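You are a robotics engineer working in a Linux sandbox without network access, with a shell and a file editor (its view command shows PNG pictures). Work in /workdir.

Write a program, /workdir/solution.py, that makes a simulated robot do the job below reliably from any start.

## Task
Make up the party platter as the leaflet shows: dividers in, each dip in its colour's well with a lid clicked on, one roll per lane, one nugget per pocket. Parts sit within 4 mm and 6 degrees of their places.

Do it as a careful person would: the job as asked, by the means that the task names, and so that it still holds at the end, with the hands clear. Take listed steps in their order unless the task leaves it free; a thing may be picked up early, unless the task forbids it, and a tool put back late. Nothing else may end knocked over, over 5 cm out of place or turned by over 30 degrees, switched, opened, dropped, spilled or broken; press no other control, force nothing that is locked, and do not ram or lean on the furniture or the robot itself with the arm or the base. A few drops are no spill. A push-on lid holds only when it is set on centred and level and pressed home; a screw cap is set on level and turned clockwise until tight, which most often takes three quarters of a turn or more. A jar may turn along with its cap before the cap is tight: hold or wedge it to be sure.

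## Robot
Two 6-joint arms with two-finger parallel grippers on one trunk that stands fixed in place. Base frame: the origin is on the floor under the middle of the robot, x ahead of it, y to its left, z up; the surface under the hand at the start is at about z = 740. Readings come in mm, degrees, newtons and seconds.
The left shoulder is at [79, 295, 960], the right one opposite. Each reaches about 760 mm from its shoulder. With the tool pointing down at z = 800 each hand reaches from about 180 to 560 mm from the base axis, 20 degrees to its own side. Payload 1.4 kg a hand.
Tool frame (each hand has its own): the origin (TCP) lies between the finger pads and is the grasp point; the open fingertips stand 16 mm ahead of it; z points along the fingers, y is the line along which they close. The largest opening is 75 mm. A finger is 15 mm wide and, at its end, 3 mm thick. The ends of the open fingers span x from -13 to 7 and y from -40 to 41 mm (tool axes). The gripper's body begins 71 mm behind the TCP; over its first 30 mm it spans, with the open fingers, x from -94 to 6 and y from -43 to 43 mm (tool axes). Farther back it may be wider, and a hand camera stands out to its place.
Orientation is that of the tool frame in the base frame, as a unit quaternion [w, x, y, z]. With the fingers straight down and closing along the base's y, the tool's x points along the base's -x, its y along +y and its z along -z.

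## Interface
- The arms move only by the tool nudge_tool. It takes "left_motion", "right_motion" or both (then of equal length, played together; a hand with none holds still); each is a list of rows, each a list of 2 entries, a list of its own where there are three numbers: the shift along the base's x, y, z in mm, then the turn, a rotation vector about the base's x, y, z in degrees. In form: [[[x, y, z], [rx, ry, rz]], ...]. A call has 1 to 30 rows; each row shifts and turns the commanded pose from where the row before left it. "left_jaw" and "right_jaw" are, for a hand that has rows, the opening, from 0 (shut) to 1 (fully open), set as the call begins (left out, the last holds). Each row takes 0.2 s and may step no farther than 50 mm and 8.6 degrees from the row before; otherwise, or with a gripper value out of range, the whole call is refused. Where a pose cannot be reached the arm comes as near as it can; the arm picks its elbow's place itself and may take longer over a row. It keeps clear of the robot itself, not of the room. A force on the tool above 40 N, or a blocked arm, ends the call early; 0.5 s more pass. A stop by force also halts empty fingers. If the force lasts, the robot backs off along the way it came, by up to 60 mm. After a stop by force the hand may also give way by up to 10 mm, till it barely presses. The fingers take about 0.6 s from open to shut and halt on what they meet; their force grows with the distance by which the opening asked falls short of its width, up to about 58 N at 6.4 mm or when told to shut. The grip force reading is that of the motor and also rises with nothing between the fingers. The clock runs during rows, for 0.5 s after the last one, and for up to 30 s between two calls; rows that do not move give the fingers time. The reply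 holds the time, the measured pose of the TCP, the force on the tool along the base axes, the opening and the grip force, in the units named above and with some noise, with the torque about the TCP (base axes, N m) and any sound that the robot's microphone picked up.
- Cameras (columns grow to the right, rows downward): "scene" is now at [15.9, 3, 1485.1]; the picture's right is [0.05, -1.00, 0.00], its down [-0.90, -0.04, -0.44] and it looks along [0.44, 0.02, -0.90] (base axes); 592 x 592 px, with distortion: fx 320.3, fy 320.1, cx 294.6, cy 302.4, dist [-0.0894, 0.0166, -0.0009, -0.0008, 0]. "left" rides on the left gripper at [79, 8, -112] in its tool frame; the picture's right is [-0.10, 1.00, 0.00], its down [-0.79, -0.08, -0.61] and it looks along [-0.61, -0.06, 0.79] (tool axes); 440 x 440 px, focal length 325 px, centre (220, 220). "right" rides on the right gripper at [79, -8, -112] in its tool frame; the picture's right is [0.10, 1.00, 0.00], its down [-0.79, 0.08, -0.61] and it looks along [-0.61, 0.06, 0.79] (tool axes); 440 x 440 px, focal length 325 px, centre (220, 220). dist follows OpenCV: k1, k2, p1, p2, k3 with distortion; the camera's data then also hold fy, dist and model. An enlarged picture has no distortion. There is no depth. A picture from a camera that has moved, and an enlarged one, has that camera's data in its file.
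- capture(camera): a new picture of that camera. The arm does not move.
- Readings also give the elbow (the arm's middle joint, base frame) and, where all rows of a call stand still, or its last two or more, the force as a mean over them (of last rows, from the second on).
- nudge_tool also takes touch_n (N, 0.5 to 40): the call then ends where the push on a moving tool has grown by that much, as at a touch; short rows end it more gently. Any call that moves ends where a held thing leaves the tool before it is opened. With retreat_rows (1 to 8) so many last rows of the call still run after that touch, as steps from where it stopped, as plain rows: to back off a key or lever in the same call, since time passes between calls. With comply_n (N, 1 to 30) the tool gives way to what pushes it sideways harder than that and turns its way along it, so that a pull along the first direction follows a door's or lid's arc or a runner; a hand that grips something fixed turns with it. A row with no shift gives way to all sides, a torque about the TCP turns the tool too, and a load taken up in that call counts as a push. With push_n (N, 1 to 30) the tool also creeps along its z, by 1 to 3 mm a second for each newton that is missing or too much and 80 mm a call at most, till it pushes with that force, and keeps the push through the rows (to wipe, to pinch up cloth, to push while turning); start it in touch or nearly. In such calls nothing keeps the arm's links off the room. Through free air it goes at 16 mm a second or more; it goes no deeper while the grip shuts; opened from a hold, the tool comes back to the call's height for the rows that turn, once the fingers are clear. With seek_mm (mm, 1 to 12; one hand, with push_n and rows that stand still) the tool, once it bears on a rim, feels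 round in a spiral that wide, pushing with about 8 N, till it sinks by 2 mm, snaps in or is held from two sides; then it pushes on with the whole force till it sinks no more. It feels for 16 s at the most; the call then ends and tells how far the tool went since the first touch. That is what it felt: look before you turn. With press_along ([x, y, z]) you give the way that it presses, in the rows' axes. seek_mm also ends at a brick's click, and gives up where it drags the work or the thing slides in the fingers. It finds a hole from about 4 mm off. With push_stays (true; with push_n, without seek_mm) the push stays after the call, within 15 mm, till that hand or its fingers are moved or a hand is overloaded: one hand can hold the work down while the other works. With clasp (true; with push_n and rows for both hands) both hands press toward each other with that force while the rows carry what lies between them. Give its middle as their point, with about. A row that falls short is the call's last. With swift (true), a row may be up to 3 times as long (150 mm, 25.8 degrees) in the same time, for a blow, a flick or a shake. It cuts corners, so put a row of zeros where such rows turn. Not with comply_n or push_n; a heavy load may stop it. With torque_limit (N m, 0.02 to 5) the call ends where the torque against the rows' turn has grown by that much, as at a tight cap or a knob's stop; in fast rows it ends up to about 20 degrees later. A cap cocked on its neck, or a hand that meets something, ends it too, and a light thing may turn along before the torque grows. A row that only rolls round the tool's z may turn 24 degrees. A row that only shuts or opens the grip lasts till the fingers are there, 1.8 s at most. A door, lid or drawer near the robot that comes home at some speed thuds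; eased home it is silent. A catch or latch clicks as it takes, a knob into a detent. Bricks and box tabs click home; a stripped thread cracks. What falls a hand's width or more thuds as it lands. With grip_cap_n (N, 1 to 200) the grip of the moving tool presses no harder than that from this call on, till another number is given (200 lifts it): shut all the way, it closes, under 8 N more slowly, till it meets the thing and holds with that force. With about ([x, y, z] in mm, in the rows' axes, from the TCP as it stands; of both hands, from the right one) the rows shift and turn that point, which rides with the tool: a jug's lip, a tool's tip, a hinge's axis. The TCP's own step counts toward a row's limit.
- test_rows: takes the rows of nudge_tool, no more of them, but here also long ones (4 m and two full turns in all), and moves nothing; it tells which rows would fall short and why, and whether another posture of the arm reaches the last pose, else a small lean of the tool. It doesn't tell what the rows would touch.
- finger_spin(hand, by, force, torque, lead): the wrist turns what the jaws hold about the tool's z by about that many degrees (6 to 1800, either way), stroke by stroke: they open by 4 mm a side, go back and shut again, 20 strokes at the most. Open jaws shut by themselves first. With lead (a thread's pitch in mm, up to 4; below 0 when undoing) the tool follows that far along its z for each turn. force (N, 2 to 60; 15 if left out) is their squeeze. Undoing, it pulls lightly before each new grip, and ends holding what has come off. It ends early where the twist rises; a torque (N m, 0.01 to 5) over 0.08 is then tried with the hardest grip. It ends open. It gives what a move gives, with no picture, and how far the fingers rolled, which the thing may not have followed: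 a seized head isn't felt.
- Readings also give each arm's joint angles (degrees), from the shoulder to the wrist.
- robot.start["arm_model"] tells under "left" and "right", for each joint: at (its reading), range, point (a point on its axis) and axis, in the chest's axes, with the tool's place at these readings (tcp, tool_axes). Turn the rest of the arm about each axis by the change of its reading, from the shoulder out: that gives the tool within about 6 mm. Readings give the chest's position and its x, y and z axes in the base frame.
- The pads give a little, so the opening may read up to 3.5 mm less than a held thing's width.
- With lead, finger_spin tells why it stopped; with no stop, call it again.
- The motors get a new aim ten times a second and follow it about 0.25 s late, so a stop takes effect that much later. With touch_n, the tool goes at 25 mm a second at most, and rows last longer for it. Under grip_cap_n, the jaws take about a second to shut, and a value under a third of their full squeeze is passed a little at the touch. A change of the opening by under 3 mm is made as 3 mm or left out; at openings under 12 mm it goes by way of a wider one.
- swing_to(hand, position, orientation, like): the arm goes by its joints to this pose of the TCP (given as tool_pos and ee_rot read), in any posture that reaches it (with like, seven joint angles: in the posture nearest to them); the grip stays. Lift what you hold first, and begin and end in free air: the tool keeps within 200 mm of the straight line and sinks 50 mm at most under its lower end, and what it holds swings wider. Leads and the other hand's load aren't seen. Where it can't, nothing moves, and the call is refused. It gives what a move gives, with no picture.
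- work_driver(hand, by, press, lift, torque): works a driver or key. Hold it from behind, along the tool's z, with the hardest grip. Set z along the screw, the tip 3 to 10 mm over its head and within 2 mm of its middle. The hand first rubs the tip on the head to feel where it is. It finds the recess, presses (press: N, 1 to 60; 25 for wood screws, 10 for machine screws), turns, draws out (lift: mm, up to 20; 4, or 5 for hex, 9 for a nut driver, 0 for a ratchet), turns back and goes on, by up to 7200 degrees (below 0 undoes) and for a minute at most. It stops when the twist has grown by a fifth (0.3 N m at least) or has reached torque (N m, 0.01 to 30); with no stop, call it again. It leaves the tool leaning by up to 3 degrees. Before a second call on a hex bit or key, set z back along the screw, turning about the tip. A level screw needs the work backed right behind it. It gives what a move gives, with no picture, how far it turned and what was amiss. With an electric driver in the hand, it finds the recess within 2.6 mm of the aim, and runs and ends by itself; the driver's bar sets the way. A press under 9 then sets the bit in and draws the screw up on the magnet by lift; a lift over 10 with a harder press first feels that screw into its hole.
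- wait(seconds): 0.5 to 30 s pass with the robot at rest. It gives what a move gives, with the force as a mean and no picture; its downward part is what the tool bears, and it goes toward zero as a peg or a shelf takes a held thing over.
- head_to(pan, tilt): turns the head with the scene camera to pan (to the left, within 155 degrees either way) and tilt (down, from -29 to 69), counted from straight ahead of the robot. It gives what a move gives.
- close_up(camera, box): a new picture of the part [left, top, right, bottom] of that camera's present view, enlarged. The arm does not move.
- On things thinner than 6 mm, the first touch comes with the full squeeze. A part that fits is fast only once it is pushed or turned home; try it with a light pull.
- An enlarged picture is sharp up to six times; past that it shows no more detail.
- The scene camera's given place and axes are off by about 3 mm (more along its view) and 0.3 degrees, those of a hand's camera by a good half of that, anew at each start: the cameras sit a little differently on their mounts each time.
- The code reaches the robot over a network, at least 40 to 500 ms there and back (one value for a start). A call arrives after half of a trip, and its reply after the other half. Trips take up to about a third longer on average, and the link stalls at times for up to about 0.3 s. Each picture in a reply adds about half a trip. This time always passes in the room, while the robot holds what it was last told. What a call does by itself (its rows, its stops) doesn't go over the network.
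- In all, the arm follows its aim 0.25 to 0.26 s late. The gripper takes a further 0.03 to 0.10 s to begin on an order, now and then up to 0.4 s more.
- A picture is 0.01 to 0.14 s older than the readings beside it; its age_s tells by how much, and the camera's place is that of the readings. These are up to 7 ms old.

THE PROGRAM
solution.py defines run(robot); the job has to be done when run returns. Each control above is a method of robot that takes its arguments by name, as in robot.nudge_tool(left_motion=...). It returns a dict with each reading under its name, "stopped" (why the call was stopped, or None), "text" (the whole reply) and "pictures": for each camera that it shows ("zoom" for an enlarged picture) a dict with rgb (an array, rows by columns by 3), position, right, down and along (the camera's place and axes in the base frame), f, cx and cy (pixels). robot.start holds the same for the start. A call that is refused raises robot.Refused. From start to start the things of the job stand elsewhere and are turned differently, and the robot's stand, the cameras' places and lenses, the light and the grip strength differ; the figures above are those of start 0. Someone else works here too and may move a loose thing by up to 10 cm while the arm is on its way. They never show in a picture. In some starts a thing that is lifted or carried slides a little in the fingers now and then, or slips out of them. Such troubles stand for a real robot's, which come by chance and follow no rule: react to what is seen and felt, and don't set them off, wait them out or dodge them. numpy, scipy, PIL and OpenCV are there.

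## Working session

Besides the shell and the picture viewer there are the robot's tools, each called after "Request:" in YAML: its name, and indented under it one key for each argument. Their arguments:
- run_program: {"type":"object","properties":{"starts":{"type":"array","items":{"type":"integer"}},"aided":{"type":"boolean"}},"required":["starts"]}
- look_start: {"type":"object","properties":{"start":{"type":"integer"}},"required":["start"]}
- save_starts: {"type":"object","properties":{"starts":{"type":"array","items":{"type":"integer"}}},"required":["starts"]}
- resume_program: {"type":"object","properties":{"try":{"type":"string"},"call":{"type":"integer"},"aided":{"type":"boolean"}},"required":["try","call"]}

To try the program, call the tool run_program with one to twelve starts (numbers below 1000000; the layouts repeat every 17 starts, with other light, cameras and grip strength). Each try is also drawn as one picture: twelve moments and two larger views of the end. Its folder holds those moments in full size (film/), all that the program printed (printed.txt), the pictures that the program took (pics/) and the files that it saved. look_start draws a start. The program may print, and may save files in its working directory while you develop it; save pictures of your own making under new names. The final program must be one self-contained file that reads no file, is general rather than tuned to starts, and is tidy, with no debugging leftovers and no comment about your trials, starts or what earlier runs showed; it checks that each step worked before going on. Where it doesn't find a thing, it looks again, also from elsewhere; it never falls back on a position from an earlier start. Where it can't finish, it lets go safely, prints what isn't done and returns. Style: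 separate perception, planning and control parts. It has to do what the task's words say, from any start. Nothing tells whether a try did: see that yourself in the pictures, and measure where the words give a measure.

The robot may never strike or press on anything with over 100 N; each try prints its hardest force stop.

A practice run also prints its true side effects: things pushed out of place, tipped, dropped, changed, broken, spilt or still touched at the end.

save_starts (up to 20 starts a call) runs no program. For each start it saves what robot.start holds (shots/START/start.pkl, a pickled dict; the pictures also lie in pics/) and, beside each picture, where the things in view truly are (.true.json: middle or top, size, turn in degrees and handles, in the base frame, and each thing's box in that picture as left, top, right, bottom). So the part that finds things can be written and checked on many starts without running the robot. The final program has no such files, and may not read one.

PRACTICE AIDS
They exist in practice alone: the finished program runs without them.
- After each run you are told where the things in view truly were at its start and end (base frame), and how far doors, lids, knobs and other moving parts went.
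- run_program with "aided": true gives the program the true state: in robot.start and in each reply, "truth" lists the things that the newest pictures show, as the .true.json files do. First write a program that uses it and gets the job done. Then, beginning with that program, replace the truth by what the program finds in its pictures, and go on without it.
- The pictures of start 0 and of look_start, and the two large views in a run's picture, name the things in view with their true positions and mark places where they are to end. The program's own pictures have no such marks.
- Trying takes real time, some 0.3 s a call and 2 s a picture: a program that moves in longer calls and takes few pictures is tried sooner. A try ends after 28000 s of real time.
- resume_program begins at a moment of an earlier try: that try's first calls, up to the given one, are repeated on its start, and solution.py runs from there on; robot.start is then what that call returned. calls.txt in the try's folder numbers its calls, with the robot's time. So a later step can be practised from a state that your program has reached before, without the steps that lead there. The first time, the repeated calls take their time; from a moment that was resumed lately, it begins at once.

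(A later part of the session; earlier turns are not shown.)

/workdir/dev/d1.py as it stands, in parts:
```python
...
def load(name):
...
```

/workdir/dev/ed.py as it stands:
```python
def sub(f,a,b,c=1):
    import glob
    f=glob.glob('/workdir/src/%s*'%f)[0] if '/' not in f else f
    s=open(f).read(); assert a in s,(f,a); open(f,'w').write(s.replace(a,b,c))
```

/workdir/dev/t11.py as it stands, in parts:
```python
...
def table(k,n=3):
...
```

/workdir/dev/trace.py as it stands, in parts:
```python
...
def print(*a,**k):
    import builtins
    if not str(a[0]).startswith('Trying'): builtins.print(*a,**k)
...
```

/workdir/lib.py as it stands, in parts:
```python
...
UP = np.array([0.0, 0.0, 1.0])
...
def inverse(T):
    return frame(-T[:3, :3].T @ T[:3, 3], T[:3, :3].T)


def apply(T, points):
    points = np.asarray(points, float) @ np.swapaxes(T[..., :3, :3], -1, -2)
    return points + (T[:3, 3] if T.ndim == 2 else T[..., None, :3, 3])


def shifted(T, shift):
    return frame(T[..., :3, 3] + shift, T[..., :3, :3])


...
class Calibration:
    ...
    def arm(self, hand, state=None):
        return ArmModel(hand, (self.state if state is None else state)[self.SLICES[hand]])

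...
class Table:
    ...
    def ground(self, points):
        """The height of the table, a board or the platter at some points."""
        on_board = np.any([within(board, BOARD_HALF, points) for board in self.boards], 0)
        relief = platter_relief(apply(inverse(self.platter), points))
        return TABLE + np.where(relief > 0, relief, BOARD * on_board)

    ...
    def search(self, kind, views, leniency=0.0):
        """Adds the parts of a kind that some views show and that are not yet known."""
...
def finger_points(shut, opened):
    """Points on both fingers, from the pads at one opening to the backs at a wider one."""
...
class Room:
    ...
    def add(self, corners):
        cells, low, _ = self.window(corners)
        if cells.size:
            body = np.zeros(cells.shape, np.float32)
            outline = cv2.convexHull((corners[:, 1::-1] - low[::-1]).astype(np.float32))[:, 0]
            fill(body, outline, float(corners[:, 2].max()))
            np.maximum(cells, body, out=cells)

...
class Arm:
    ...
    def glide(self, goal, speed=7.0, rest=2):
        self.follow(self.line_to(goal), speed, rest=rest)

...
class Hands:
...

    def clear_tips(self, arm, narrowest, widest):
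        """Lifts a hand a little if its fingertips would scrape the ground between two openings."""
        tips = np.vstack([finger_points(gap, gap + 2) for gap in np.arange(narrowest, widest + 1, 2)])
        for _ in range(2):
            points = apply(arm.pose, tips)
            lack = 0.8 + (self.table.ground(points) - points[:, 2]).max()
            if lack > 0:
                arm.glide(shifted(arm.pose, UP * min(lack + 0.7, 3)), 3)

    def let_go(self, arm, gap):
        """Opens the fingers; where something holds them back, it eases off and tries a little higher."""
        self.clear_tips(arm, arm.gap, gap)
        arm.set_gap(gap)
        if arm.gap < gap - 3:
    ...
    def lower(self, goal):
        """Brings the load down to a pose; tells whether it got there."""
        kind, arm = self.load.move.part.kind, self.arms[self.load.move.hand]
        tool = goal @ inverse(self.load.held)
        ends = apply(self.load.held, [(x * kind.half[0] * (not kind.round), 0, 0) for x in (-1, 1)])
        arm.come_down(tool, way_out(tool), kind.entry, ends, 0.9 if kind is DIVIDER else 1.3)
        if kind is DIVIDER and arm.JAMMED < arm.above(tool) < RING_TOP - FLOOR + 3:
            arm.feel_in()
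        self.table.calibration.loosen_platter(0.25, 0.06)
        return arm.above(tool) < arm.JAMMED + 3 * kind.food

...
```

```bash
cd /workdir; cat > dev/y6.py <<'E'
import glob,sys,re,numpy as np
np.set_printoptions(precision=1,suppress=True,linewidth=200)
def vec(s): return np.array([float(x) for x in re.findall(r'-?\d+\.?\d*',s)])
kind=sys.argv[1]; rows=[]
for run in sys.argv[2:]:
    for d in sorted(glob.glob('/workdir/runs/%s*'%run)):
        cur=None
        for l in open(d+'/out.txt'):
            if 'MOVE' in l:
                m=re.search(r'MOVE (.) (\w+)\((-?\d+),(-?\d+)\)->\((-?\d+),(-?\d+)\)(\*?) c\S+ y(\S+) t(\S+) l(\S+) a(\S+)',l)
                cur=dict(line=l.strip()[:80]) if m[2]==kind and not m[7] else None
            elif cur is not None:
                b=re.findall(r'\[([^\]]*)\]',l)
                if l.startswith('  held'): cur['held']=vec(b[0]); cur['herr']=vec(b[1]) if len(b)>1 else np.full(3,np.nan)
                if l.startswith('  shut'): cur['gap']=vec(l)[0]
                if l.startswith('  down') and 'held' in cur: cur['miss']=vec(b[0])
                if l.startswith('  put') and 'miss' in cur and len(b)>2:
                    rows.append(((vec(b[0])-vec(b[2]))[1],d[-11:],cur['line'],cur['gap'],cur['held'],cur['herr'],vec(b[0])))
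for r in sorted(rows,key=lambda r:r[0]): print('%.1f'%r[0],*r[1:])
E
python3 dev/y6.py roll 035 | cut -c1-200; sed -n 1,200p dev/trace.py | head -120
```

```text
-8.7 035_start71 #520 t1037 MOVE l roll(258,305)->(425,30) c1.4 y180 t10 l0 a2 g28/44/33 25.8 [ 6.3  1.3  0.1 -0.   0.8 -2.8] [1.2 7.8 2. ] [-0.9 -8.2  0.2]
-2.2 035_start62 #335 t835 MOVE l roll(476,366)->(442,99) c1.0 y180 t0 l0 a0 g28/44/33 25.6 [-1.   0.6 -0.1 -0.1 -0.3  0.9] [0.9 0.4 0.7] [ 0.2 -2.7 -0.2]
-2.0 035_start71 #617 t1235 MOVE l roll(432,300)->(307,31) c1.0 y180 t0 l0 a0 g28/44/33 25.8 [-0.8  1.1 -0.3 -0.1 -0.2 -0.4] [ 1.2 -0.   0.2] [-0.4 -1.8 -0.1]
-1.7 035_start67 #429 t1097 MOVE l roll(243,417)->(313,134) c1.1 y180 t0 l0 a0 g28/44/33 25.2 [-1.3  0.1 -0.  -0.1  0.1 -0.7] [0.2 0.4 0.8] [ 0.1 -2.2 -0.1]
-1.7 035_start76 #464 t1050 MOVE l roll(580,424)->(300,139) c7.0 y180 t0 l6 a15 g28/34/33 22.3 [-4.2  0.3 -0.2 -0.   0.3 -0.4] [-2.   0.1  2.8] [-4.  -2.4  0. ]
-1.6 035_start62 #359 t891 MOVE l roll(534,370)->(403,98) c1.0 y180 t0 l0 a0 g28/44/33 24.4 [-0.   1.   0.3 -0.  -0.4 -0.4] [1.6 1.5 1.1] [-0.5 -2.5 -0.1]
-1.5 035_start62 #408 t1004 MOVE l roll(302,378)->(324,97) c1.0 y180 t0 l0 a0 g28/44/33 23.4 [-1.1  1.5 -0.3 -0.1 -0.  -0.7] [1.3 0.7 2.4] [-0.8 -1.8 -0. ]
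-1.1 035_start62 #384 t949 MOVE l roll(418,374)->(363,98) c1.0 y180 t0 l0 a0 g28/44/33 26.0 [-0.7  0.9  0.3 -0.1  0.5  0. ] [1.6 0.7 0.9] [-0.1 -1.5 -0.2]
-1.1 035_start65 #388 t859 MOVE l roll(250,498)->(323,211) c1.1 y0 t0 l0 a0 g28/44/33 23.4 [-0.9 -0.8  1.4  0.2  1.6 -0.6] [-0.1  0.8 -1.6] [ 2.4 -1.6 -0. ]
-0.9 035_start67 #405 t1038 MOVE l roll(417,425)->(352,135) c1.0 y180 t0 l0 a0 g28/44/33 25.6 [-0.5  0.   0.4 -0.1  0.2 -0. ] [-0.4 -0.3  0.5] [ 0.2 -1.9 -0.1]
-0.8 035_start62 #309 t771 MOVE l roll(363,334)->(482,99) c1.0 y180 t0 l0 a0 g28/44/33 23.0 [ 0.7  1.3 -0.2 -0.2  0.1 -0.1] [ 1.9 -0.7  0.8] [-0.9 -0.9 -0.1]
-0.8 035_start65 #414 t910 MOVE l roll(366,501)->(283,207) c1.0 y0 t0 l0 a0 g28/44/37 25.9 [-0.5 -0.7  1.1  0.1  0.8 -0.3] [-0.7  0.2 -1.1] [ 1.7 -0.5 -0. ]
-0.8 035_start64 #374 t823 MOVE l roll(290,418)->(435,127) c1.1 y0 t0 l0 a0 g28/44/33 23.7 [-0.6  1.   1.3  0.1  1.6 -0.1] [-0.5 -0.3 -1.6] [ 0.6 -0.1 -0.1]
-0.7 035_start65 #339 t761 MOVE l roll(424,497)->(401,217) c0.7 y0 t0 l0 a0 g28/44/37 26.2 [ 0.6 -0.   1.6  0.1  1.1 -0.3] [-0.4 -1.7 -1.1] [ 0.9 -0.7 -0.1]
-0.7 035_start71 #545 t1092 MOVE l roll(425,22)->(426,30) c3.5 y180 t0 l6 a0 g28/37/33 25.2 [ 1.   0.5 -0.2  0.1 -0.7  0.1] [1.7 0.7 0. ] [-0.2 -1.2 -0.1]
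-0.7 035_start76 #439 t993 MOVE l roll(372,490)->(339,139) c3.0 y0 t0 l0 a0 g28/44/33 20.9 [-1.6  0.4 -0.6 -0.   0.2 -0.9] [-1.6 -0.4  0.7] [-2.5 -1.   0. ]
-0.7 035_start76 #390 t887 MOVE l roll(306,405)->(418,139) c1.1 y180 t0 l0 a0 g28/44/33 24.5 [-2.3  0.   0.2 -0.   0.2 -0. ] [-0.7 -0.6  0.9] [ 0.4 -2.3 -0.1]
-0.6 035_start66 #408 t952 MOVE l roll(531,298)->(470,38) c1.6 y180 t10 l0 a2 g28/44/33 25.6 [-0.8  0.8  0.3  0.  -0.2 -0.5] [0.5 0.8 0.9] [-1.1 -1.6  0.3]
-0.6 035_start76 #414 t938 MOVE l roll(490,467)->(378,139) c1.4 y0 t0 l0 a0 g28/44/33 23.8 [-0.7  1.3  1.   0.1  0.8 -0.6] [-1.6 -0.6 -0.8] [-0.1  0.3 -0.1]
-0.6 035_start75 #318 t674 MOVE l roll(350,344)->(563,50) c3.5 y0 t-20 l-6 a4 g28/43/33 24.4 [-3.5 -0.8  2.   0.3  0.8 -0.6] [ 0.8 -0.1 -4. ] [-1.4 -0.7 -0. ]
-0.5 035_start71 #593 t1187 MOVE l roll(374,306)->(347,31) c1.0 y180 t0 l0 a0 g28/44/33 25.2 [-1.9  1.  -0.1 -0.1  0.3  0.2] [ 0.5  0.3 -0.8] [-0.2 -1.1 -0.1]
-0.5 035_start65 #364 t811 MOVE l roll(308,494)->(362,214) c0.7 y0 t0 l0 a0 g28/44/37 23.4 [ 0.6 -0.8  1.6  0.1  1.4 -0.2] [ 0.2 -0.3 -1. ] [ 0.2 -0.9 -0.2]
-0.5 035_start67 #331 t856 MOVE l roll(358,427)->(471,139) c1.0 y180 t0 l0 a0 g28/44/33 25.6 [-1.1  0.4 -0.1 -0.1  0.1 -0.8] [ 0.6 -0.1 -0.1] [-0.5 -1.3 -0.1]
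-0.5 035_start67 #453 t1155 MOVE l roll(174,452)->(273,133) c2.6 y0 t0 l0 a14 g28/44/33 25.8 [ 0.8 -0.  -0.  -0.  -0.6 -1.8] [-0.1  0.2  0.5] [-1.3 -0.6 -0. ]
-0.5 035_start71 #666 t1336 MOVE l roll(301,275)->(268,32) c1.0 y180 t0 l0 a0 g28/44/33 25.6 [-1.2  0.6 -0.  -0.1  0.1  0.4] [0.2 0.2 0.2] [-0.2 -0.7 -0.1]
-0.4 035_start67 #355 t917 MOVE l roll(474,436)->(432,138) c1.0 y180 t0 l0 a0 g28/44/33 25.2 [-2.2 -0.4 -0.3 -0.  -0.4  0.4] [0.1 0.3 0.9] [-0.8 -1.  -0.1]
-0.2 035_start64 #399 t879 MOVE l roll(406,421)->(395,127) c0.9 y0 t0 l0 a0 g28/44/37 26.0 [ 0.2  1.   0.9 -0.   0.9  0. ] [-0.3 -1.4 -1.7] [ 1.1 -0.5 -0.1]
-0.2 035_start71 #568 t1135 MOVE l roll(316,300)->(386,31) c1.0 y180 t0 l0 a0 g28/44/33 25.6 [-2.   1.  -0.1 -0.1 -0.  -0.3] [ 1.  -0.1  0. ] [-1.1 -0.6 -0.1]
-0.1 035_start67 #379 t975 MOVE l roll(301,416)->(392,137) c1.0 y180 t0 l0 a0 g28/44/33 25.8 [-1.6  0.3 -0.1 -0.1 -0.2 -0.7] [-0.1 -0.5  0.6] [-0.3 -1.3 -0.1]
-0.1 035_start62 #432 t1059 MOVE l roll(229,432)->(285,97) c2.0 y0 t0 l0 a0 g28/44/33 25.8 [ 0.6  0.7  0.5  0.1  0.6 -1. ] [ 1.6 -0.4 -0.7] [-1.8  0.2 -0.1]
0.0 035_start65 #315 t711 MOVE l roll(191,491)->(441,221) c1.0 y0 t0 l0 a0 g28/44/33 25.6 [-1.  -0.3  0.6  0.1  0.5 -1.7] [-1.  -0.2 -0.4] [ 1.1 -1.  -0.2]
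0.0 035_start66 #488 t1146 MOVE l roll(589,304)->(351,39) c3.4 y180 t0 l6 a-14 g28/43/33 25.7 [-1.5  0.1 -0.1  0.3 -1.   0.3] [-0.2  0.1  1.1] [ 0.9 -1.4  0. ]
0.1 035_start75 #443 t935 MOVE l roll(624,332)->(366,53) c5.2 y180 t40 l0 a8 g28/44/33 23.3 [ 0.9 -0.5  0.8  0.   0.4  0.3] [-2.2 -2.  -1.3] [-0.6 -4.2  0.1]
0.1 035_start63 #297 t687 MOVE l roll(305,409)->(537,84) c2.0 y0 t-10 l0 a2 g28/44/33 25.9 [-1.  -0.7  2.1  0.3  2.3 -0.6] [ 0.8 -0.5 -2.3] [ 1.1 -0.9 -0.1]
0.1 035_start76 #338 t771 MOVE l roll(364,399)->(497,139) c1.0 y180 t0 l0 a0 g28/44/33 23.0 [-0.9  0.4 -0.  -0.2  0.2 -0.2] [-0.1 -0.6  0.3] [-1.3 -0.6  0.1]
0.1 035_start75 #419 t886 MOVE l roll(537,374)->(405,52) c1.1 y180 t0 l0 a0 g28/44/33 23.3 [-2.4 -0.3 -0.5  0.1  0.1 -0.4] [-0.6 -1.6  0.6] [-1.1 -1.2  0.1]
0.2 035_start76 #364 t829 MOVE l roll(248,399)->(458,139) c1.0 y180 t0 l0 a0 g28/44/33 24.5 [-1.6 -0.4 -0.  -0.1  0.1  0.5] [-1.4 -0.2  0.2] [ 0.2 -1.2 -0.1]
0.3 035_start64 #447 t976 MOVE l roll(568,484)->(316,125) c8.1 y180 t0 l12 a30 g28/37/33 24.1 [-1.6 -0.1  0.6 -0.2  1.8  0.4] [-0.2 -2.  -0.9] [-0.3 -1.6 -0. ]
0.3 035_start66 #439 t1031 MOVE l roll(300,299)->(430,38) c1.0 y180 t0 l0 a0 g28/44/33 25.6 [-1.   0.5 -0.3  0.  -0.7  0. ] [-0.1 -0.5  1.2] [-0.4 -1.6 -0.2]
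0.3 035_start68 #372 t904 MOVE l roll(315,349)->(369,88) c1.0 y180 t0 l0 a0 g28/44/33 25.4 [-1.9  0.2 -0.1  0.  -0.2 -0.8] [ 0.5 -0.2  1.6] [-0.4 -1.8 -0. ]
0.4 035_start68 #396 t958 MOVE l roll(431,349)->(329,88) c1.0 y180 t0 l0 a0 g28/44/33 23.7 [-1.9 -0.   0.2 -0.1  0.4 -0.5] [-0.3 -1.   0.3] [-0.7 -1.  -0.1]
0.4 035_start68 #420 t1011 MOVE l roll(373,355)->(290,88) c1.0 y180 t0 l0 a0 g28/44/33 24.3 [-2.2 -0.  -0.3 -0.  -0.  -0.4] [ 0.1 -0.6  2.1] [-0.6 -1.5 -0.1]
0.4 035_start64 #349 t768 MOVE l roll(464,416)->(474,128) c1.0 y180 t0 l0 a0 g28/44/33 23.5 [-2.3 -0.4 -0.2 -0.2  0.1  0.1] [ 0.7 -1.4 -1.6] [ 1.3 -0.9 -0.1]
0.4 035_start65 #438 t960 MOVE l roll(482,505)->(244,204) c1.3 y180 t0 l0 a0 g28/44/33 23.4 [-2.6  0.2  0.2  0.  -0.1 -0.5] [-0.4  0.   0.3] [-0.6  0.2 -0.1]
0.6 035_start64 #423 t927 MOVE l roll(224,447)->(356,126) c1.1 y0 t0 l0 a0 g28/44/37 23.3 [-0.9  0.6  1.5  0.1  1.7  0. ] [-0.6 -0.2 -2.5] [ 0.1  0.3 -0.1]
0.7 035_start71 #494 t983 MOVE l roll(490,306)->(465,30) c1.5 y180 t10 l0 a2 g28/44/33 26.2 [ 0.8  0.7 -0.1 -0.  -0.2 -0. ] [1.3 0.4 0. ] [-1.4  0.7  0.1]
0.7 035_start75 #342 t724 MOVE l roll(408,337)->(524,50) c2.4 y0 t-10 l0 a2 g28/44/33 26.0 [ 0.4 -0.   1.   0.   0.2  0.2] [-0.1 -0.3 -1.8] [ 0.4 -0.1 -0.1]
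0.8 035_start63 #321 t743 MOVE l roll(349,351)->(497,84) c1.6 y0 t0 l0 a0 g28/44/33 23.4 [ 1.3  0.4 -0.1  0.1  0.2 -1.6] [-0.5 -1.9  0.4] [ 1.1  0.3 -0. ]
0.9 035_start75 #366 t774 MOVE l roll(465,342)->(484,51) c1.9 y180 t10 l0 a2 g28/44/33 24.6 [-1.8  0.   0.1 -0.   0.1  0.2] [ 0.4 -0.8 -1.1] [-1.4 -0.3 -0. ]
1.0 035_start66 #464 t1091 MOVE l roll(473,304)->(391,38) c1.0 y180 t0 l0 a0 g28/44/33 26.1 [-2.1  0.2  0.1  0.1 -0.1 -0.5] [-0.7 -1.2  1.7] [-0.7 -0.6 -0. ]
1.1 035_start75 #394 t833 MOVE l roll(292,338)->(445,51) c1.0 y180 t0 l0 a0 g28/44/33 26.2 [-0.8 -0.3 -0.1 -0.1 -0.1  0.3] [-0.4 -1.8 -0.9] [ 0.9 -1.2 -0. ]
1.1 035_start63 #421 t964 MOVE l roll(225,396)->(339,80) c1.0 y180 t0 l0 a0 g28/44/33 25.9 [-2.4  0.2  0.  -0.   0.5 -0.5] [-0.3 -2.6  0.5] [ 0.1 -2.1 -0.1]
1.2 035_start64 #323 t717 MOVE l roll(348,414)->(514,128) c1.0 y0 t0 l0 a0 g28/44/33 24.3 [-1.2  1.   1.1  0.2  1.9 -1.1] [-0.1 -0.6 -1.4] [ 0.1  1.  -0.2]
1.2 035_start68 #322 t785 MOVE l roll(489,355)->(448,88) c1.0 y180 t0 l0 a0 g28/44/33 25.3 [-0.2  0.4 -0.2 -0.1 -0.  -0.4] [ 0.6 -0.6  1. ] [-1.4 -0.1  0.1]
1.2 035_start68 #347 t844 MOVE l roll(238,390)->(409,88) c1.0 y180 t0 l0 a0 g28/44/33 25.8 [-2.7  0.1  0.3  0.1  0.4 -0.2] [ 0.  -1.5  1.1] [-0.7 -1.2  0.1]
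1.2 035_start68 #485 t1181 MOVE l roll(234,400)->(251,88) c2.1 y0 t0 l0 a0 g28/44/33 25.8 [-0.4 -0.  -0.4 -0.1 -0.4 -0.7] [-0.6 -1.   1.6] [-0.1 -1.4 -0.1]
1.4 035_start66 #358 t829 MOVE l roll(416,298)->(549,38) c2.8 y0 t-10 l-6 a2 g28/43/33 24.2 [-1.7 -1.7  1.7  0.4  1.8 -1.1] [-0.2 -2.9 -1.1] [-0.2 -0.6 -0.1]
1.6 035_start63 #346 t798 MOVE l roll(398,391)->(458,83) c0.7 y180 t0 l0 a0 g28/44/37 23.4 [-3.   0.2  0.   0.   0.2 -0.2] [ 0.7 -1.9  0.5] [-0.2 -1.4  0. ]
1.6 035_start75 #467 t987 MOVE l roll(364,48)->(365,52) c3.5 y180 t0 l0 a0 g28/35/33 23.3 [ 0.9 -0.5  0.8  0.2  0.6 -0.6] [-0.7 -2.8 -0.3] [-0.9 -0.2 -0.1]
2.3 035_start63 #372 t859 MOVE l roll(465,355)->(418,82) c1.0 y180 t0 l0 a0 g28/44/33 23.4 [-2.6  0.6  0.3 -0.1  0.6 -0.3] [ 0.  -2.3 -0.1] [-0.8 -0.1 -0.1]
2.3 035_start63 #397 t912 MOVE l roll(523,355)->(379,81) c1.0 y180 t0 l0 a0 g28/44/33 24.1 [-1.6 -0.1  0.2 -0.   0.3 -0.5] [-0.3 -1.4  0.4] [ 0.3 -0.5 -0.1]
2.4 035_start66 #383 t892 MOVE l roll(358,304)->(509,38) c2.0 y0 t-10 l0 a2 g28/44/33 25.9 [-0.1 -1.   2.   0.1  1.5 -0.4] [-0.2 -2.5 -0.7] [-0.   0.7 -0.2]
3.0 035_start65 #546 t1231 MOVE l roll(327,210)->(322,210) c8.6 y180 t0 l12 a-14 g28/34/33 20.2 [ 7.1 -0.1  1.4 -0.   0.8 -0. ] [-0.1 -2.3 -1. ] [-1.   1.9 -0. ]

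# ---- development tracing
import time as _t, traceback as _tb
def _desc(m):
    R=m.grip[:3,:3]; lean=np.degrees(np.arcsin(R[2,1])); tilt=np.degrees(np.arctan2(-R[2,0],-R[2,2])); yaw=np.degrees(np.arctan2(-R[0,1],R[1,1]))
    return '%s %s(%d,%d)->(%d,%d)%s c%.1f y%d t%d l%d a%d g%d/%d/%d'%(m.hand[0],m.part.kind.name,*m.part.centre[:2],*m.goal[:2,3],'' if m.place else '*',m.cost,round(yaw),round(tilt),round(lean),m.grip[0,3]*(m.part.kind in(ROLL,DIVIDER)),m.width,m.pick_gap,m.release_gap)
def _wrap(cls,name,before=None,after=None):
    f=getattr(cls,name)
    def g(*a,**k):
        c=before(*a,**k) if before else None
        o=f(*a,**k)
        if after: after(o,c,*a,**k)
        return o
    setattr(cls,name,g)
_S={'lag':[],'fits':[],'n':0}
def _n(): return '#%d'%(len(_S['log'].log)-1)
def _tr(part):
    L=_S['log'].log; tr=next((o['truth'] for _,_,o in L[::-1][:3] if o.get('truth')),None)
    if not tr: return ''
    c=[t for t in tr if part.kind.name in t['name'] and norm(np.array(t['centre'])-part.centre)<25]
    if not c: return ''
    t=min(c,key=lambda t:norm(np.array(t['centre'])-part.centre))
    return 'ERR %s yaw %.0f tilt %s'%(part.centre-t['centre'],0 if part.kind.round else wrap(heading(part.pose)-t['yaw']-90*(part.kind is DIVIDER),180),t['tilt'])
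def _ap(o,c,s,m,*a): say('  seen',_n(),difference(m.part.pose,c),_S['fit'],_tr(m.part))
def _ab(s,m,*a): say(_n(),'t%d'%s.arms[m.hand].reply['t'],'MOVE',_desc(m)); return m.part.pose
_wrap(Hands,'approach',_ab,_ap)
_fp=fit_part
def fit_part(kind,views,expected,doubt,start=None,reach=5.0):
    f=_fp(kind,views,expected,doubt,start,reach); _S['lastfit']=(kind.name,f.matched,f.visible); return f
def _loc(o,c,s,part,views,reach=6,likely=None):
    if reach==9 or _S.get('want') is part: _S['fit']=(o.matched,o.visible)
_wrap(Table,'locate',None,_loc)
def _si(o,c,s,v): say('  sight',_n(),v.camera,o,_S['pf'],difference(v.pose,c)[:3]) if not o or _S.get('v') else None
_pf=fit_platter
def fit_platter(*a,**k): f=_pf(*a,**k); _S['pf']=(f.matched,f.visible); return f
_wrap(Table,'sight',lambda s,v:v.pose,_si)
_wrap(Hands,'weigh_up_load',lambda s,p:s.load.held,lambda o,c,s,p:say('  held',_n(),difference(s.load.held,c),_S['lastfit'],'platter',_S.get('pf'),_tr(s.load.move.part)))
def _cd(s,*a): _S['cd']=len(_S['log'].log)
_wrap(Arm,'come_down',_cd,lambda o,c,s,goal,*a:say('  down',_n(),len(_S['log'].log)-_S['cd'],'miss',difference(s.pose,goal),'' if o else 'JAM'))
_wrap(Arm,'shut',None,lambda o,c,s,force:say('  shut',s.gap,s.reply[s.hand+'_finger_force']))
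_wrap(Arm,'set_gap',None,lambda o,c,s,gap:say('  gap short',_n(),gap,s.gap) if abs(gap-s.gap)>2 else None)
_wrap(Hands,'clear_tips',lambda s,arm,*a:(arm.pose,_n()),lambda o,c,s,arm,*a:say('  tips up',_n(),difference(arm.pose,c[0])[:3]) if _n()!=c[1] else None)
def print(*a,**k):
    import builtins
    if not str(a[0]).startswith('Trying'): builtins.print(*a,**k)
_wrap(Arm,'push_down',lambda s,f,**k:s.pose,lambda o,c,s,f,**k:say('  push',f,s.reply.get('heard'),difference(s.pose,c),s.reply[s.hand+'_contact_force'],s.reply['stopped'] or '',s.reply['text'].split('head pan')[1][20:] if k else ''))
def _cp(o,c,s,m): say('  put',_n(),_S['fit'],difference(m.part.pose,s.table.goal(m.place) if m.place else m.goal)[:3],np.array(s.table.miss(m.part,m.place)) if m.place else '',_tr(m.part)); _S['want']=0
_wrap(Hands,'check_put',lambda s,m:_S.update(want=m.part),_cp)
_wrap(Job,'recover',lambda s,e:say(_n(),'SETBACK',e,_S.get('fit')))
_wrap(Job,'survey',None,lambda o,c,s:say(_n(),'survey',[len(s.table.parts_of(k)) for k,_ in LEAFLET_STEPS]))
_wrap(Hands,'look_at',None,lambda o,c,s,arm,t,*a:say(_n(),'look',arm.hand,t,bool(o)) if not o or _S.get('ready') else None)
def _rd(o,c,s): _S['ready']=1; say('ready',[len(s.table.parts_of(k)) for k,_ in LEAFLET_STEPS],'platter',s.calibration.state[30:],'offsets',s.calibration.state[9:12],s.calibration.state[21:24])
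_wrap(Job,'get_ready',None,_rd)
_wrap(Table,'review',None,lambda o,c,s,v,p:say('  gone',_n(),[(q.kind.name,q.centre) for q in o]) if o else None)
def _fo(o,c,s,path,speed,gap=None,rest=2): _S['lag'].append((s.hand,c[0],np.array(path),s.joints,c[1],s.lead,speed,len(_S['log'].log)-1))
_wrap(Arm,'follow',lambda s,*a,**k:(s.joints,s.lead),_fo)
def _se(o,c,s,*a,**k):
    x={k:v for k,v in s.reply.items() if k.split('_')[0].split()[0] not in('left','right','chest','head','t','text','truth','pictures') and v}
    if x: say('  reply',_n(),x)
_wrap(Arm,'send',None,_se)
def _cv(o,c,s,camera,picture): _S.setdefault('views',[]).append((len(_S['log'].log)-1,camera,s.table.calibration.state.copy(),s.table.calibration.covariance.copy(),[(p.kind.name,p.pose,p.hue) for p in s.table.parts],{h:a.reply for h,a in s.arms.items()}))
_wrap(Cameras,'view',None,_cv)
def _rp(s):
    T=s.table; _S['world']=(T.boards,T.leaflet,T.clips,[p.hue for p in T.places])
    say('END',_n(),'t',s.arms['left'].reply['t'],[(pl.kind.name[0],*np.round(T.miss(T.occupant(pl),pl),1).tolist()) if T.occupant(pl) else None for pl in T.places]); say('platter',s.calibration.state[30:])
_wrap(Job,'report',_rp)
_wrap(Job,'__init__',None,lambda o,c,s,r:_S.update(job=s))
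_run=run
def run(robot):
    robot=_S['log']=Log(robot); t0=_t.time()
    try: _run(robot)
    except Exception: say(_tb.format_exc()); print('CRASH',_tb.format_exc()[-600:])
    finally:
        T=_S['job'].table; say('real %.0f s'%(_t.time()-t0)); robot.save(); _pk.dump({'lag':_S['lag'],'views':_S.get('views'),'world':(T.boards,T.leaflet,T.clips,[p.hue for p in T.places])},open('dev.pkl','wb'))
```

```bash
cd /workdir; grep -A12 "^#520 " runs/035_start71/out.txt | cut -c1-220; cat dev/v.py; cat dev/r.py
```

```text
#520 t1037 MOVE l roll(258,305)->(425,30) c1.4 y180 t10 l0 a2 g28/44/33
  seen #522 [ 0.1  2.6  0.4 -1.1  0.1  0.1] (119, 122) ERR [ 0.2  1.6 -0.3] yaw 0 tilt 0
  down #530 8 miss [ 1.1  0.1  0.5 -0.2  0.0  0.1] 
  shut 25.8 2.3
  held #535 [ 6.3  1.3  0.1 -0.0  0.8 -2.8] ('roll', 36, 76) platter (56, 68) ERR [ 1.2  7.8  2.0] yaw 3 tilt 21
  down #542 7 miss [ 0.2 -0.1  0.4  0.0 -0.0 -0.2] 
  put #545 (110, 120) [-0.9 -8.2  0.2] [ 8.2  1.6] ERR [ 1.1  0.5 -0.3] yaw 1 tilt 0
#545 t1092 MOVE l roll(425,22)->(426,30) c3.5 y180 t0 l6 a0 g28/37/33
  seen #547 [-0.0 -0.7 -0.3  0.5  0.0 -0.7] (108, 123) ERR [ 1.1 -0.2 -0.6] yaw 0 tilt 0
  down #554 7 miss [ 0.9 -0.4 -0.1 -0.1 -0.1 -0.2] 
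  shut 25.2 2.3
  held #558 [ 1.0  0.5 -0.2  0.1 -0.7  0.1] ('roll', 63, 71) platter (31, 45) ERR [ 1.7  0.7  0.0] yaw 0 tilt 0
  down #565 7 miss [-0.3 -0.1  0.3 -0.1 -0.1 -0.0] 
from r import *
# python3 v.py RUN kind n n n ... : crops of the highest/nearest part of a kind with its model
R=Run(sys.argv[1]); kind=KINDS[sys.argv[2]]; ims=[]
for a in sys.argv[3:]:
    n,*xy=map(int,a.split(',')); n=min(k for k in R.views if k>=n); T,v,arms=R.at(n); ok=T.sight(v)
    p=nearest(T,np.array(xy),kind) if xy else max(T.parts_of(kind),key=lambda p:p.centre[2])
    ims.append(crop(v,p.centre,part_edges(v,kind,p.pose),T.hiding(v,p),max(kind.half[0]*1.25,60),360)); cv2.putText(ims[-1],'%d %s'%(n,v.camera),(5,20),0,.6,(255,255,0),2)
mont(ims,min(len(ims),5),'a')
import sys; sys.path[:0]=['/workdir/dev','/workdir']
from w import *
class FakeRobot:
    def __init__(s,start): s.start=start
class Run:
    def __init__(s,name):
        import glob; d=glob.glob('/workdir/runs/%s*'%name)[0]; s.dir=d
        s.log=pickle.load(open(d+'/log.pkl','rb')); s.dev=pickle.load(open(d+'/dev.pkl','rb')); s.views={v[0]:v for v in s.dev['views']}
    def at(s,n):
        _,cam,st,cov,parts,replies=s.views[n]
        c=Calibration(); c.state=st.copy(); c.covariance=cov.copy(); T=Table(c); T.boards,T.leaflet,T.clips,hues=s.dev['world']
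        T.parts=[Part(KINDS[k],p,h) for k,p,h in parts]
        for p,h in zip(T.places,hues): p.hue=h
        arms={h:Arm(FakeRobot(replies[h]),h,c) for h in SIDE}
        pics=s.log[n][2]['pictures']; pic=pics['zoom'] if 'zoom' in pics else pics[cam]
        return T,Cameras(None,arms,T).view(cam,pic),arms
def crop(v,centre,edges,mask=None,r=42,size=300,reach=1.2,img=None,gain=1):
    u=v.project(centre); s=v.scale(centre)*r; k=size/(2*s)
    img=v.rgb if img is None else img
    M=np.array([[k,0,size/2-k*(u[0]-.5)],[0,k,size/2-k*(u[1]-.5)]]); im=(cv2.warpAffine(img.astype(np.float32),M,(size,size),flags=cv2.INTER_CUBIC)*gain).clip(0,255).astype(np.uint8).copy()
    if im.ndim==2: im=np.dstack([im]*3).copy()
    for e in edges:
        if not len(e.points): continue
        o,vis,f=find_edges(v,e,reach,mask); uv=(v.project(e.points)-u)*k+size/2
        for a,b,c,d in zip(uv,o,vis,f): cv2.circle(im,tuple(int(x) for x in a),1,(0,255,0) if d and abs(b)<.9 else (255,0,0) if c else (0,0,255),-1)
    return im
def nearest(T,xy,kind=None): return min([p for p in T.parts if kind in(None,p.kind)],key=lambda p:norm(p.centre[:2]-xy))
```

```bash
cd /workdir/dev; python3 v.py 035_start71 roll 535 536 558; grep -h "held" ../runs/03[45]*/out.txt ../runs/02[67]*/out.txt | grep roll | python3 -c "
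import sys,re
for l in sys.stdin:
    b=re.findall(r'\[([^\]]*)\]',l); v=[float(x) for x in b[0].split()]
    if abs(v[0])>4.5 or abs(v[1])>2.5: print(l.strip()[:170])"
```

```text
held #490 [ 2.9 -6.8 -0.9  0.0 -0.0  1.8] ('roll', 30, 79) platter (50, 54)
held #561 [ 5.7 -8.5 -1.0  1.4 -0.3 -0.3] ('roll', 32, 36) platter (52, 53)
held #487 [-9.3 -8.1 -1.5  0.3  0.0 -1.7] ('roll', 40, 52) platter (275, 277) ERR [ 7.2 -5.4 14.6] yaw 0 tilt 1
held #622 [ 1.1 -6.0 -0.3  0.5 -0.2 -0.6] ('roll', 37, 68) platter (263, 264)
held #640 [-1.0 -9.3 -1.7 -2.0  0.1  0.9] ('roll', 35, 62) platter (65, 70) ERR [-7.7 -2.4 15.9] yaw -1 tilt 5
held #659 [ 1.0 -4.8 -1.1 -2.7  0.0  1.4] ('roll', 39, 61) platter (68, 74) ERR [-7.1  1.9 21.7] yaw -1 tilt 5
held #561 [ 7.1 -0.1  1.4 -0.0  0.8 -0.0] ('roll', 74, 76) platter (48, 51) ERR [-0.1 -2.3 -1.0] yaw 0 tilt 2
held #535 [ 6.3  1.3  0.1 -0.0  0.8 -2.8] ('roll', 36, 76) platter (56, 68) ERR [ 1.2  7.8  2.0] yaw 3 tilt 21
held #456 [-5.5 -0.2 -0.6  0.1  0.4 -0.5] ('roll', 63, 70) platter (53, 56) ERR [-0.8 -3.3 -0.2] yaw 1 tilt 29
```

View /workdir/tmp/a.png

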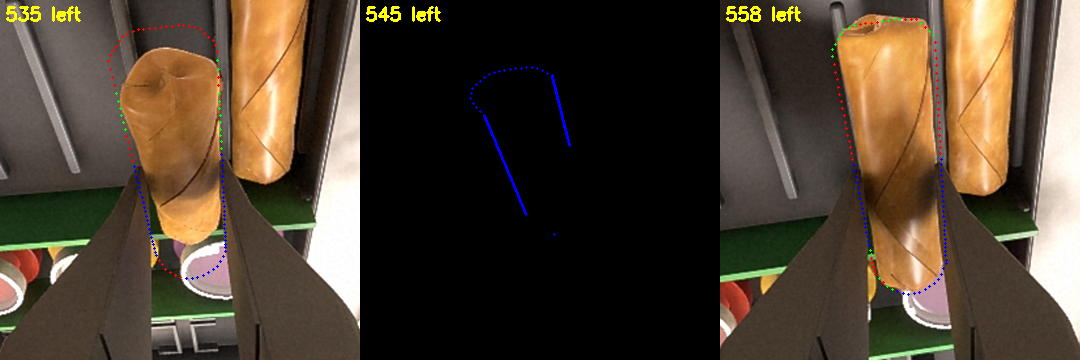

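```bash
cd /workdir; python3 - <<'E'
import sys; sys.path[:0]=['dev']
from ed import *
sub('85','''    def clear_tips(self, arm, narrowest, widest):
        """Lifts a hand a little if its fingertips would scrape the ground between two openings."""
        tips = np.vstack([finger_points(gap, gap + 2) for gap in np.arange(narrowest, widest + 1, 2)])
        for _ in range(2):
            points = apply(arm.pose, tips)
            lack = 0.8 + (self.table.ground(points) - points[:, 2]).max()
            if lack > 0:
                arm.glide(shifted(arm.pose, UP * min(lack + 0.7, 3)), 3)

    def let_go(self, arm, gap):
        """Opens the fingers; where something holds them back, it eases off and tries a little higher."""
        self.clear_tips(arm, arm.gap, gap)
''','''    def tip_room(self, tool, narrowest, widest):
        """How far the fingertips stay above the ground between two openings."""
        tips = apply(tool, np.vstack([finger_points(gap, gap + 2) for gap in np.arange(narrowest, widest + 1, 2)]))
        return (tips[:, 2] - self.table.ground(tips)).min()

    def clear_tips(self, arm, narrowest, widest, headroom=0.8):
        """Lifts a hand a little if its fingertips would scrape the ground."""
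        for _ in range(2):
            lack = headroom - self.tip_room(arm.pose, narrowest, widest)
            if lack > 0:
                arm.glide(shifted(arm.pose, UP * min(lack + 0.7, 3)), 3)

    def let_go(self, arm, gap):
        """Opens the fingers; where something holds them back, it eases off and tries a little higher."""
        self.clear_tips(arm, arm.gap, gap, 1.8 if self.load.move.part.kind.give else 0.8)
''')
sub('85','''        tool = goal @ inverse(self.load.held)
        ends = apply''','''        tool = goal @ inverse(self.load.held)
        if kind.give:
            tool = shifted(tool, UP * np.clip(2.8 - self.tip_room(tool, arm.gap, arm.gap + 10), 0, 3))
        ends = apply''')
E
cat dev/y4.py dev/y5.py; grep -n "MOVE" runs/035_start76/out.txt | grep roll; python3 - <<'E'
import json,glob
for f in glob.glob('/workdir/shots/8/pics/*scene*.true.json'):
    for t in (lambda j: j if isinstance(j,list) else j.get('things',j))(json.load(open(f))): print({k:v for k,v in t.items() if k!='box'})
E
```

```text
from r import *
R=Run('035_start76'); ims=[]
for n,xy,tr in ((442,(375,491),(375,491,753)),(466,(582,425),(582,425,753)),(470-70,(375,491),(375,491,753))):
    n=min(k for k in R.views if k>=n); T,v,arms=R.at(n); im=cv2.resize(v.rgb,None,fx=1.6,fy=1.6,interpolation=cv2.INTER_CUBIC).astype(np.uint8).copy()
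    c=apply(T.boards[0],BOARD_TOP)
    for a,b in zip(c,np.roll(c,1,0)):
        P=np.linspace(a,b,80); P=P[v.local(P)[:,2]>30]
        for u in v.project(P): cv2.circle(im,tuple(int(x) for x in (u+.5)*1.6),1,(255,0,0),-1)
    cv2.circle(im,tuple(int(x) for x in (v.project(np.array(tr,float))+.5)*1.6),3,(0,0,255),-1)
    ims.append(cv2.resize(im,(704,704)))
mont(ims[:2],2,'a')
from r import *
import glob
np.set_printoptions(precision=1,suppress=True,linewidth=200)
offs=np.arange(-12,12.1,.5)
for d in sorted(glob.glob('/workdir/runs/%s*'%sys.argv[1])):
    R=Run(d.split('/')[-1]); out={}
    for n in sorted(R.views)[10::2]:
        T,v,arms=R.at(n)
        g=smooth(np.log(v.rgb.astype(np.float32).mean(2)+10),0.7)
        for bi,b in enumerate(T.boards):
            for name,ax,s in (('-x',0,-1),('+x',0,1),('-y',1,-1),('+y',1,1)):
                t=np.linspace(-.9,.9,40)*BOARD_HALF[1-ax]; P=np.zeros((40,len(offs),3)); P[...,2]=BOARD-.5
                P[...,1-ax]=t[:,None]; P[...,ax]=s*(BOARD_HALF[ax]+offs)
                W=apply(b,P.reshape(-1,3)); ok=(v.local(W)[:,2]>60)&(v.local(W)[:,2]<(400 if v.camera!='scene' else 2000))
                uv=v.project(W); ok&=v.clear(uv); ok=ok.reshape(40,-1).all(1)
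                if ok.sum()<8: continue
                nrm=b[:3,ax]*s; facing=(v.eye-W.mean(0))@nrm>0
                prof=np.median(abs(np.gradient(sample(g,uv.reshape(40,-1,2))[ok],axis=1)),0)
                if prof.max()>0.01 and not facing: out.setdefault((bi,name,v.camera=='scene'),[]).append(offs[prof.argmax()])
    print(d[-7:],'  '.join('%d%s%s %.1f(%d)'%(k[0],k[1],'s' if k[2] else 'h',np.median(x),len(x)) for k,x in sorted(out.items())))
78:#338 t771 MOVE l roll(364,399)->(497,139) c1.0 y180 t0 l0 a0 g28/44/33
86:#364 t829 MOVE l roll(248,399)->(458,139) c1.0 y180 t0 l0 a0 g28/44/33
94:#390 t887 MOVE l roll(306,405)->(418,139) c1.1 y180 t0 l0 a0 g28/44/33
101:#414 t938 MOVE l roll(490,467)->(378,139) c1.4 y0 t0 l0 a0 g28/44/33
108:#439 t993 MOVE l roll(372,490)->(339,139) c3.0 y0 t0 l0 a0 g28/44/33
115:#464 t1050 MOVE l roll(580,424)->(300,139) c7.0 y180 t0 l6 a15 g28/34/33
124:#496 t1121 MOVE l roll(297,138)->(300,139) c9.6 y0 t0 l12 a14 g28/34/33
126:#498 t1130 MOVE l roll(295,137)->(425,275)* c19.5 y0 t-10 l18 a32 g28/35/37
{'name': 'party platter', 'centre': [400.0, 34.0, 755.0], 'size': [340.0, 250.0, 30.0], 'yaw': -90.0, 'tilt': 0, 'foot_top_z': [740.0, 770.0]}
{'name': 'platter divider', 'centre': [395.0, -343.0, 767.0], 'size': [4.0, 240.0, 38.0], 'yaw': -90.0, 'tilt': 0, 'foot_top_z': [748.0, 786.0]}
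{'name': 'platter divider', 'centre': [395.0, -389.0, 767.0], 'size': [4.0, 240.0, 38.0], 'yaw': -90.0, 'tilt': 0, 'foot_top_z': [748.0, 786.0]}
{'name': 'golden spring roll', 'centre': [250.0, 401.0, 760.0], 'size': [101.0, 29.0, 23.0], 'yaw': -87.0, 'tilt': 0, 'foot_top_z': [748.0, 771.0]}
{'name': 'golden spring roll', 'centre': [308.0, 407.0, 760.0], 'size': [101.0, 29.0, 23.0], 'yaw': -92.0, 'tilt': 0, 'foot_top_z': [748.0, 771.0]}
{'name': 'golden spring roll', 'centre': [366.0, 401.0, 760.0], 'size': [101.0, 29.0, 23.0], 'yaw': -89.0, 'tilt': 0, 'foot_top_z': [748.0, 771.0]}
{'name': 'golden spring roll', 'centre': [375.0, 492.0, 753.0], 'size': [101.0, 29.0, 23.0], 'yaw': 0.0, 'tilt': 24, 'foot_top_z': [736.0, 770.0]}
{'name': 'golden spring roll', 'centre': [493.0, 469.0, 760.0], 'size': [101.0, 29.0, 23.0], 'yaw': 85.0, 'tilt': 2, 'foot_top_z': [747.0, 772.0]}
{'name': 'golden nugget', 'centre': [250.0, 270.0, 759.0], 'size': [49.0, 36.0, 22.0], 'yaw': -85.0, 'tilt': 0, 'foot_top_z': [748.0, 770.0]}
{'name': 'golden nugget', 'centre': [308.0, 278.0, 759.0], 'size': [49.0, 36.0, 22.0], 'yaw': -96.0, 'tilt': 0, 'foot_top_z': [748.0, 770.0]}
{'name': 'golden nugget', 'centre': [366.0, 270.0, 759.0], 'size': [49.0, 36.0, 22.0], 'yaw': 92.0, 'tilt': 0, 'foot_top_z': [748.0, 770.0]}
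{'name': 'golden nugget', 'centre': [429.0, 381.0, 759.0], 'size': [49.0, 36.0, 22.0], 'yaw': 159.0, 'tilt': 0, 'foot_top_z': [748.0, 770.0]}
{'name': 'golden nugget', 'centre': [633.0, 299.0, 751.0], 'size': [49.0, 36.0, 22.0], 'yaw': -97.0, 'tilt': 0, 'foot_top_z': [740.0, 762.0]}
{'name': 'golden nugget', 'centre': [562.0, 306.0, 759.0], 'size': [49.0, 36.0, 22.0], 'yaw': 83.0, 'tilt': 0, 'foot_top_z': [748.0, 770.0]}
{'name': 'chilli dip cup', 'centre': [385.0, -189.0, 764.0], 'size': [51.0, 51.0, 32.0], 'yaw': -90.0, 'tilt': 0, 'foot_top_z': [748.0, 780.0]}
{'name': 'mustard dip cup', 'centre': [480.0, -189.0, 764.0], 'size': [51.0, 51.0, 32.0], 'yaw': -90.0, 'tilt': 0, 'foot_top_z': [748.0, 780.0]}
```

```bash
cd /workdir; python3 - <<'E'
import json,glob,collections
names=collections.Counter(); seen=set()
for f in sorted(glob.glob('/workdir/shots/*/pics/*.true.json')):
    j=json.load(open(f)); j=j if isinstance(j,list) else j.get('things',j)
    k=int(f.split('/')[3])
    for t in j:
        names[t['name']]+=1
        if 'roll' in t['name'] and (t['tilt']>3 or t['centre'][2]<758) and (k%17,*t['centre']) not in seen:
            seen.add((k%17,*t['centre'])); print(k,t['centre'],t['yaw'],t['tilt'])
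print(names)
E
cd dev; timeout 500 python3 y5.py 035
```

```text
10 [618.0, 489.0, 758.0] -119.0 9
13 [570.0, 487.0, 752.0] 106.0 2
4 [531.0, 478.0, 756.0] 137.0 7
5 [531.0, 482.0, 752.0] 119.0 2
6 [509.0, 462.0, 759.0] -33.0 12
8 [375.0, 492.0, 753.0] 0.0 24
9 [299.0, 443.0, 752.0] -1.0 0
Counter({'golden nugget': 300, 'golden spring roll': 297, 'platter divider': 102, 'party platter': 51, 'chilli dip cup': 51, 'mustard dip cup': 12, 'plum dip cup': 3})
start62 0+xh -8.0(5)  0+xs 1.0(3)  0+yh 4.0(3)  0+ys 0.5(3)  0-xh 1.0(1)  0-yh 4.0(5)  1+xh -4.0(2)  1+xs -3.0(5)  1+yh -0.5(1)  1-xh 2.8(2)  1-yh -9.0(1)  1-ys 0.5(6)
start63 0+xh -2.5(2)  0+xs 1.5(3)  0+yh 0.2(2)  0+ys 0.5(3)  0-xh -0.5(3)  0-yh 0.0(5)  1+xs 0.0(5)  1-xh 3.0(1)  1-yh -1.2(2)  1-ys 1.2(6)
start64 0+xh -0.5(4)  0+xs 1.0(2)  0+yh 4.5(3)  0+ys 1.5(2)  0-xh 1.0(1)  0-yh 5.2(2)  1+xh -0.2(2)  1+xs 0.2(6)  1+yh 5.5(2)  1-yh -3.0(3)  1-ys 1.0(7)
start65 0+xh -1.0(7)  0+xs -0.5(17)  0+yh 4.5(6)  0+ys 0.5(7)  0-xh 0.0(7)  0-yh -5.5(3)  1+xh 1.0(6)  1+xs 0.0(7)  1+yh -1.0(1)  1-xh 5.2(2)  1-yh 1.0(2)  1-ys 1.2(10)
start66 0+xh 2.0(4)  0+xs 3.0(6)  0+yh -5.5(3)  0+ys 0.5(6)  0-xh -2.5(3)  0-yh 1.5(8)  1+xh 1.0(3)  1+xs 0.5(3)  1+yh -0.5(3)  1-yh -6.5(2)  1-ys 6.5(3)
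start67 0+xh 1.5(1)  0+xs 0.0(3)  0+yh 1.5(1)  0+ys 1.0(3)  0-xh 0.0(2)  0-yh 0.8(6)  1+xh -2.0(3)  1+xs -1.5(6)  1-yh -1.0(1)  1-ys 0.5(7)
start68 0+xh 2.8(4)  0+xs 0.0(8)  0+yh 5.0(5)  0+ys 1.0(8)  0-xh 1.0(7)  0-yh -6.5(5)  1+xh -1.5(3)  1+xs 0.5(3)  1+yh -1.0(1)  1-xh 0.0(2)  1-yh -1.0(1)  1-ys 1.8(4)
start71 0+xh -1.0(3)  0+xs 0.0(6)  0+yh 1.5(3)  0+ys 0.5(6)  0-xh -0.5(3)  0-yh -0.5(13)  1+xh -4.5(8)  1+xs -0.5(9)  1+yh -0.5(2)  1-yh -6.0(3)  1-ys 2.0(6)
start75 0+xh -0.2(2)  0+xs 0.0(4)  0+yh -4.2(4)  0+ys 0.0(4)  0-xh 1.5(5)  0-yh -4.5(1)  1+xh 0.5(6)  1+xs 0.5(5)  1-yh -3.0(2)  1-ys 1.5(6)
start76 0+xh 2.0(1)  0+xs -0.5(7)  0+yh 5.0(1)  0+ys 0.0(7)  0-xh -1.8(4)  0-yh 0.2(6)  1+xh 0.5(3)  1+xs 1.0(4)  1+yh 12.0(3)  1-yh 0.0(1)  1-ys 1.5(5)
```

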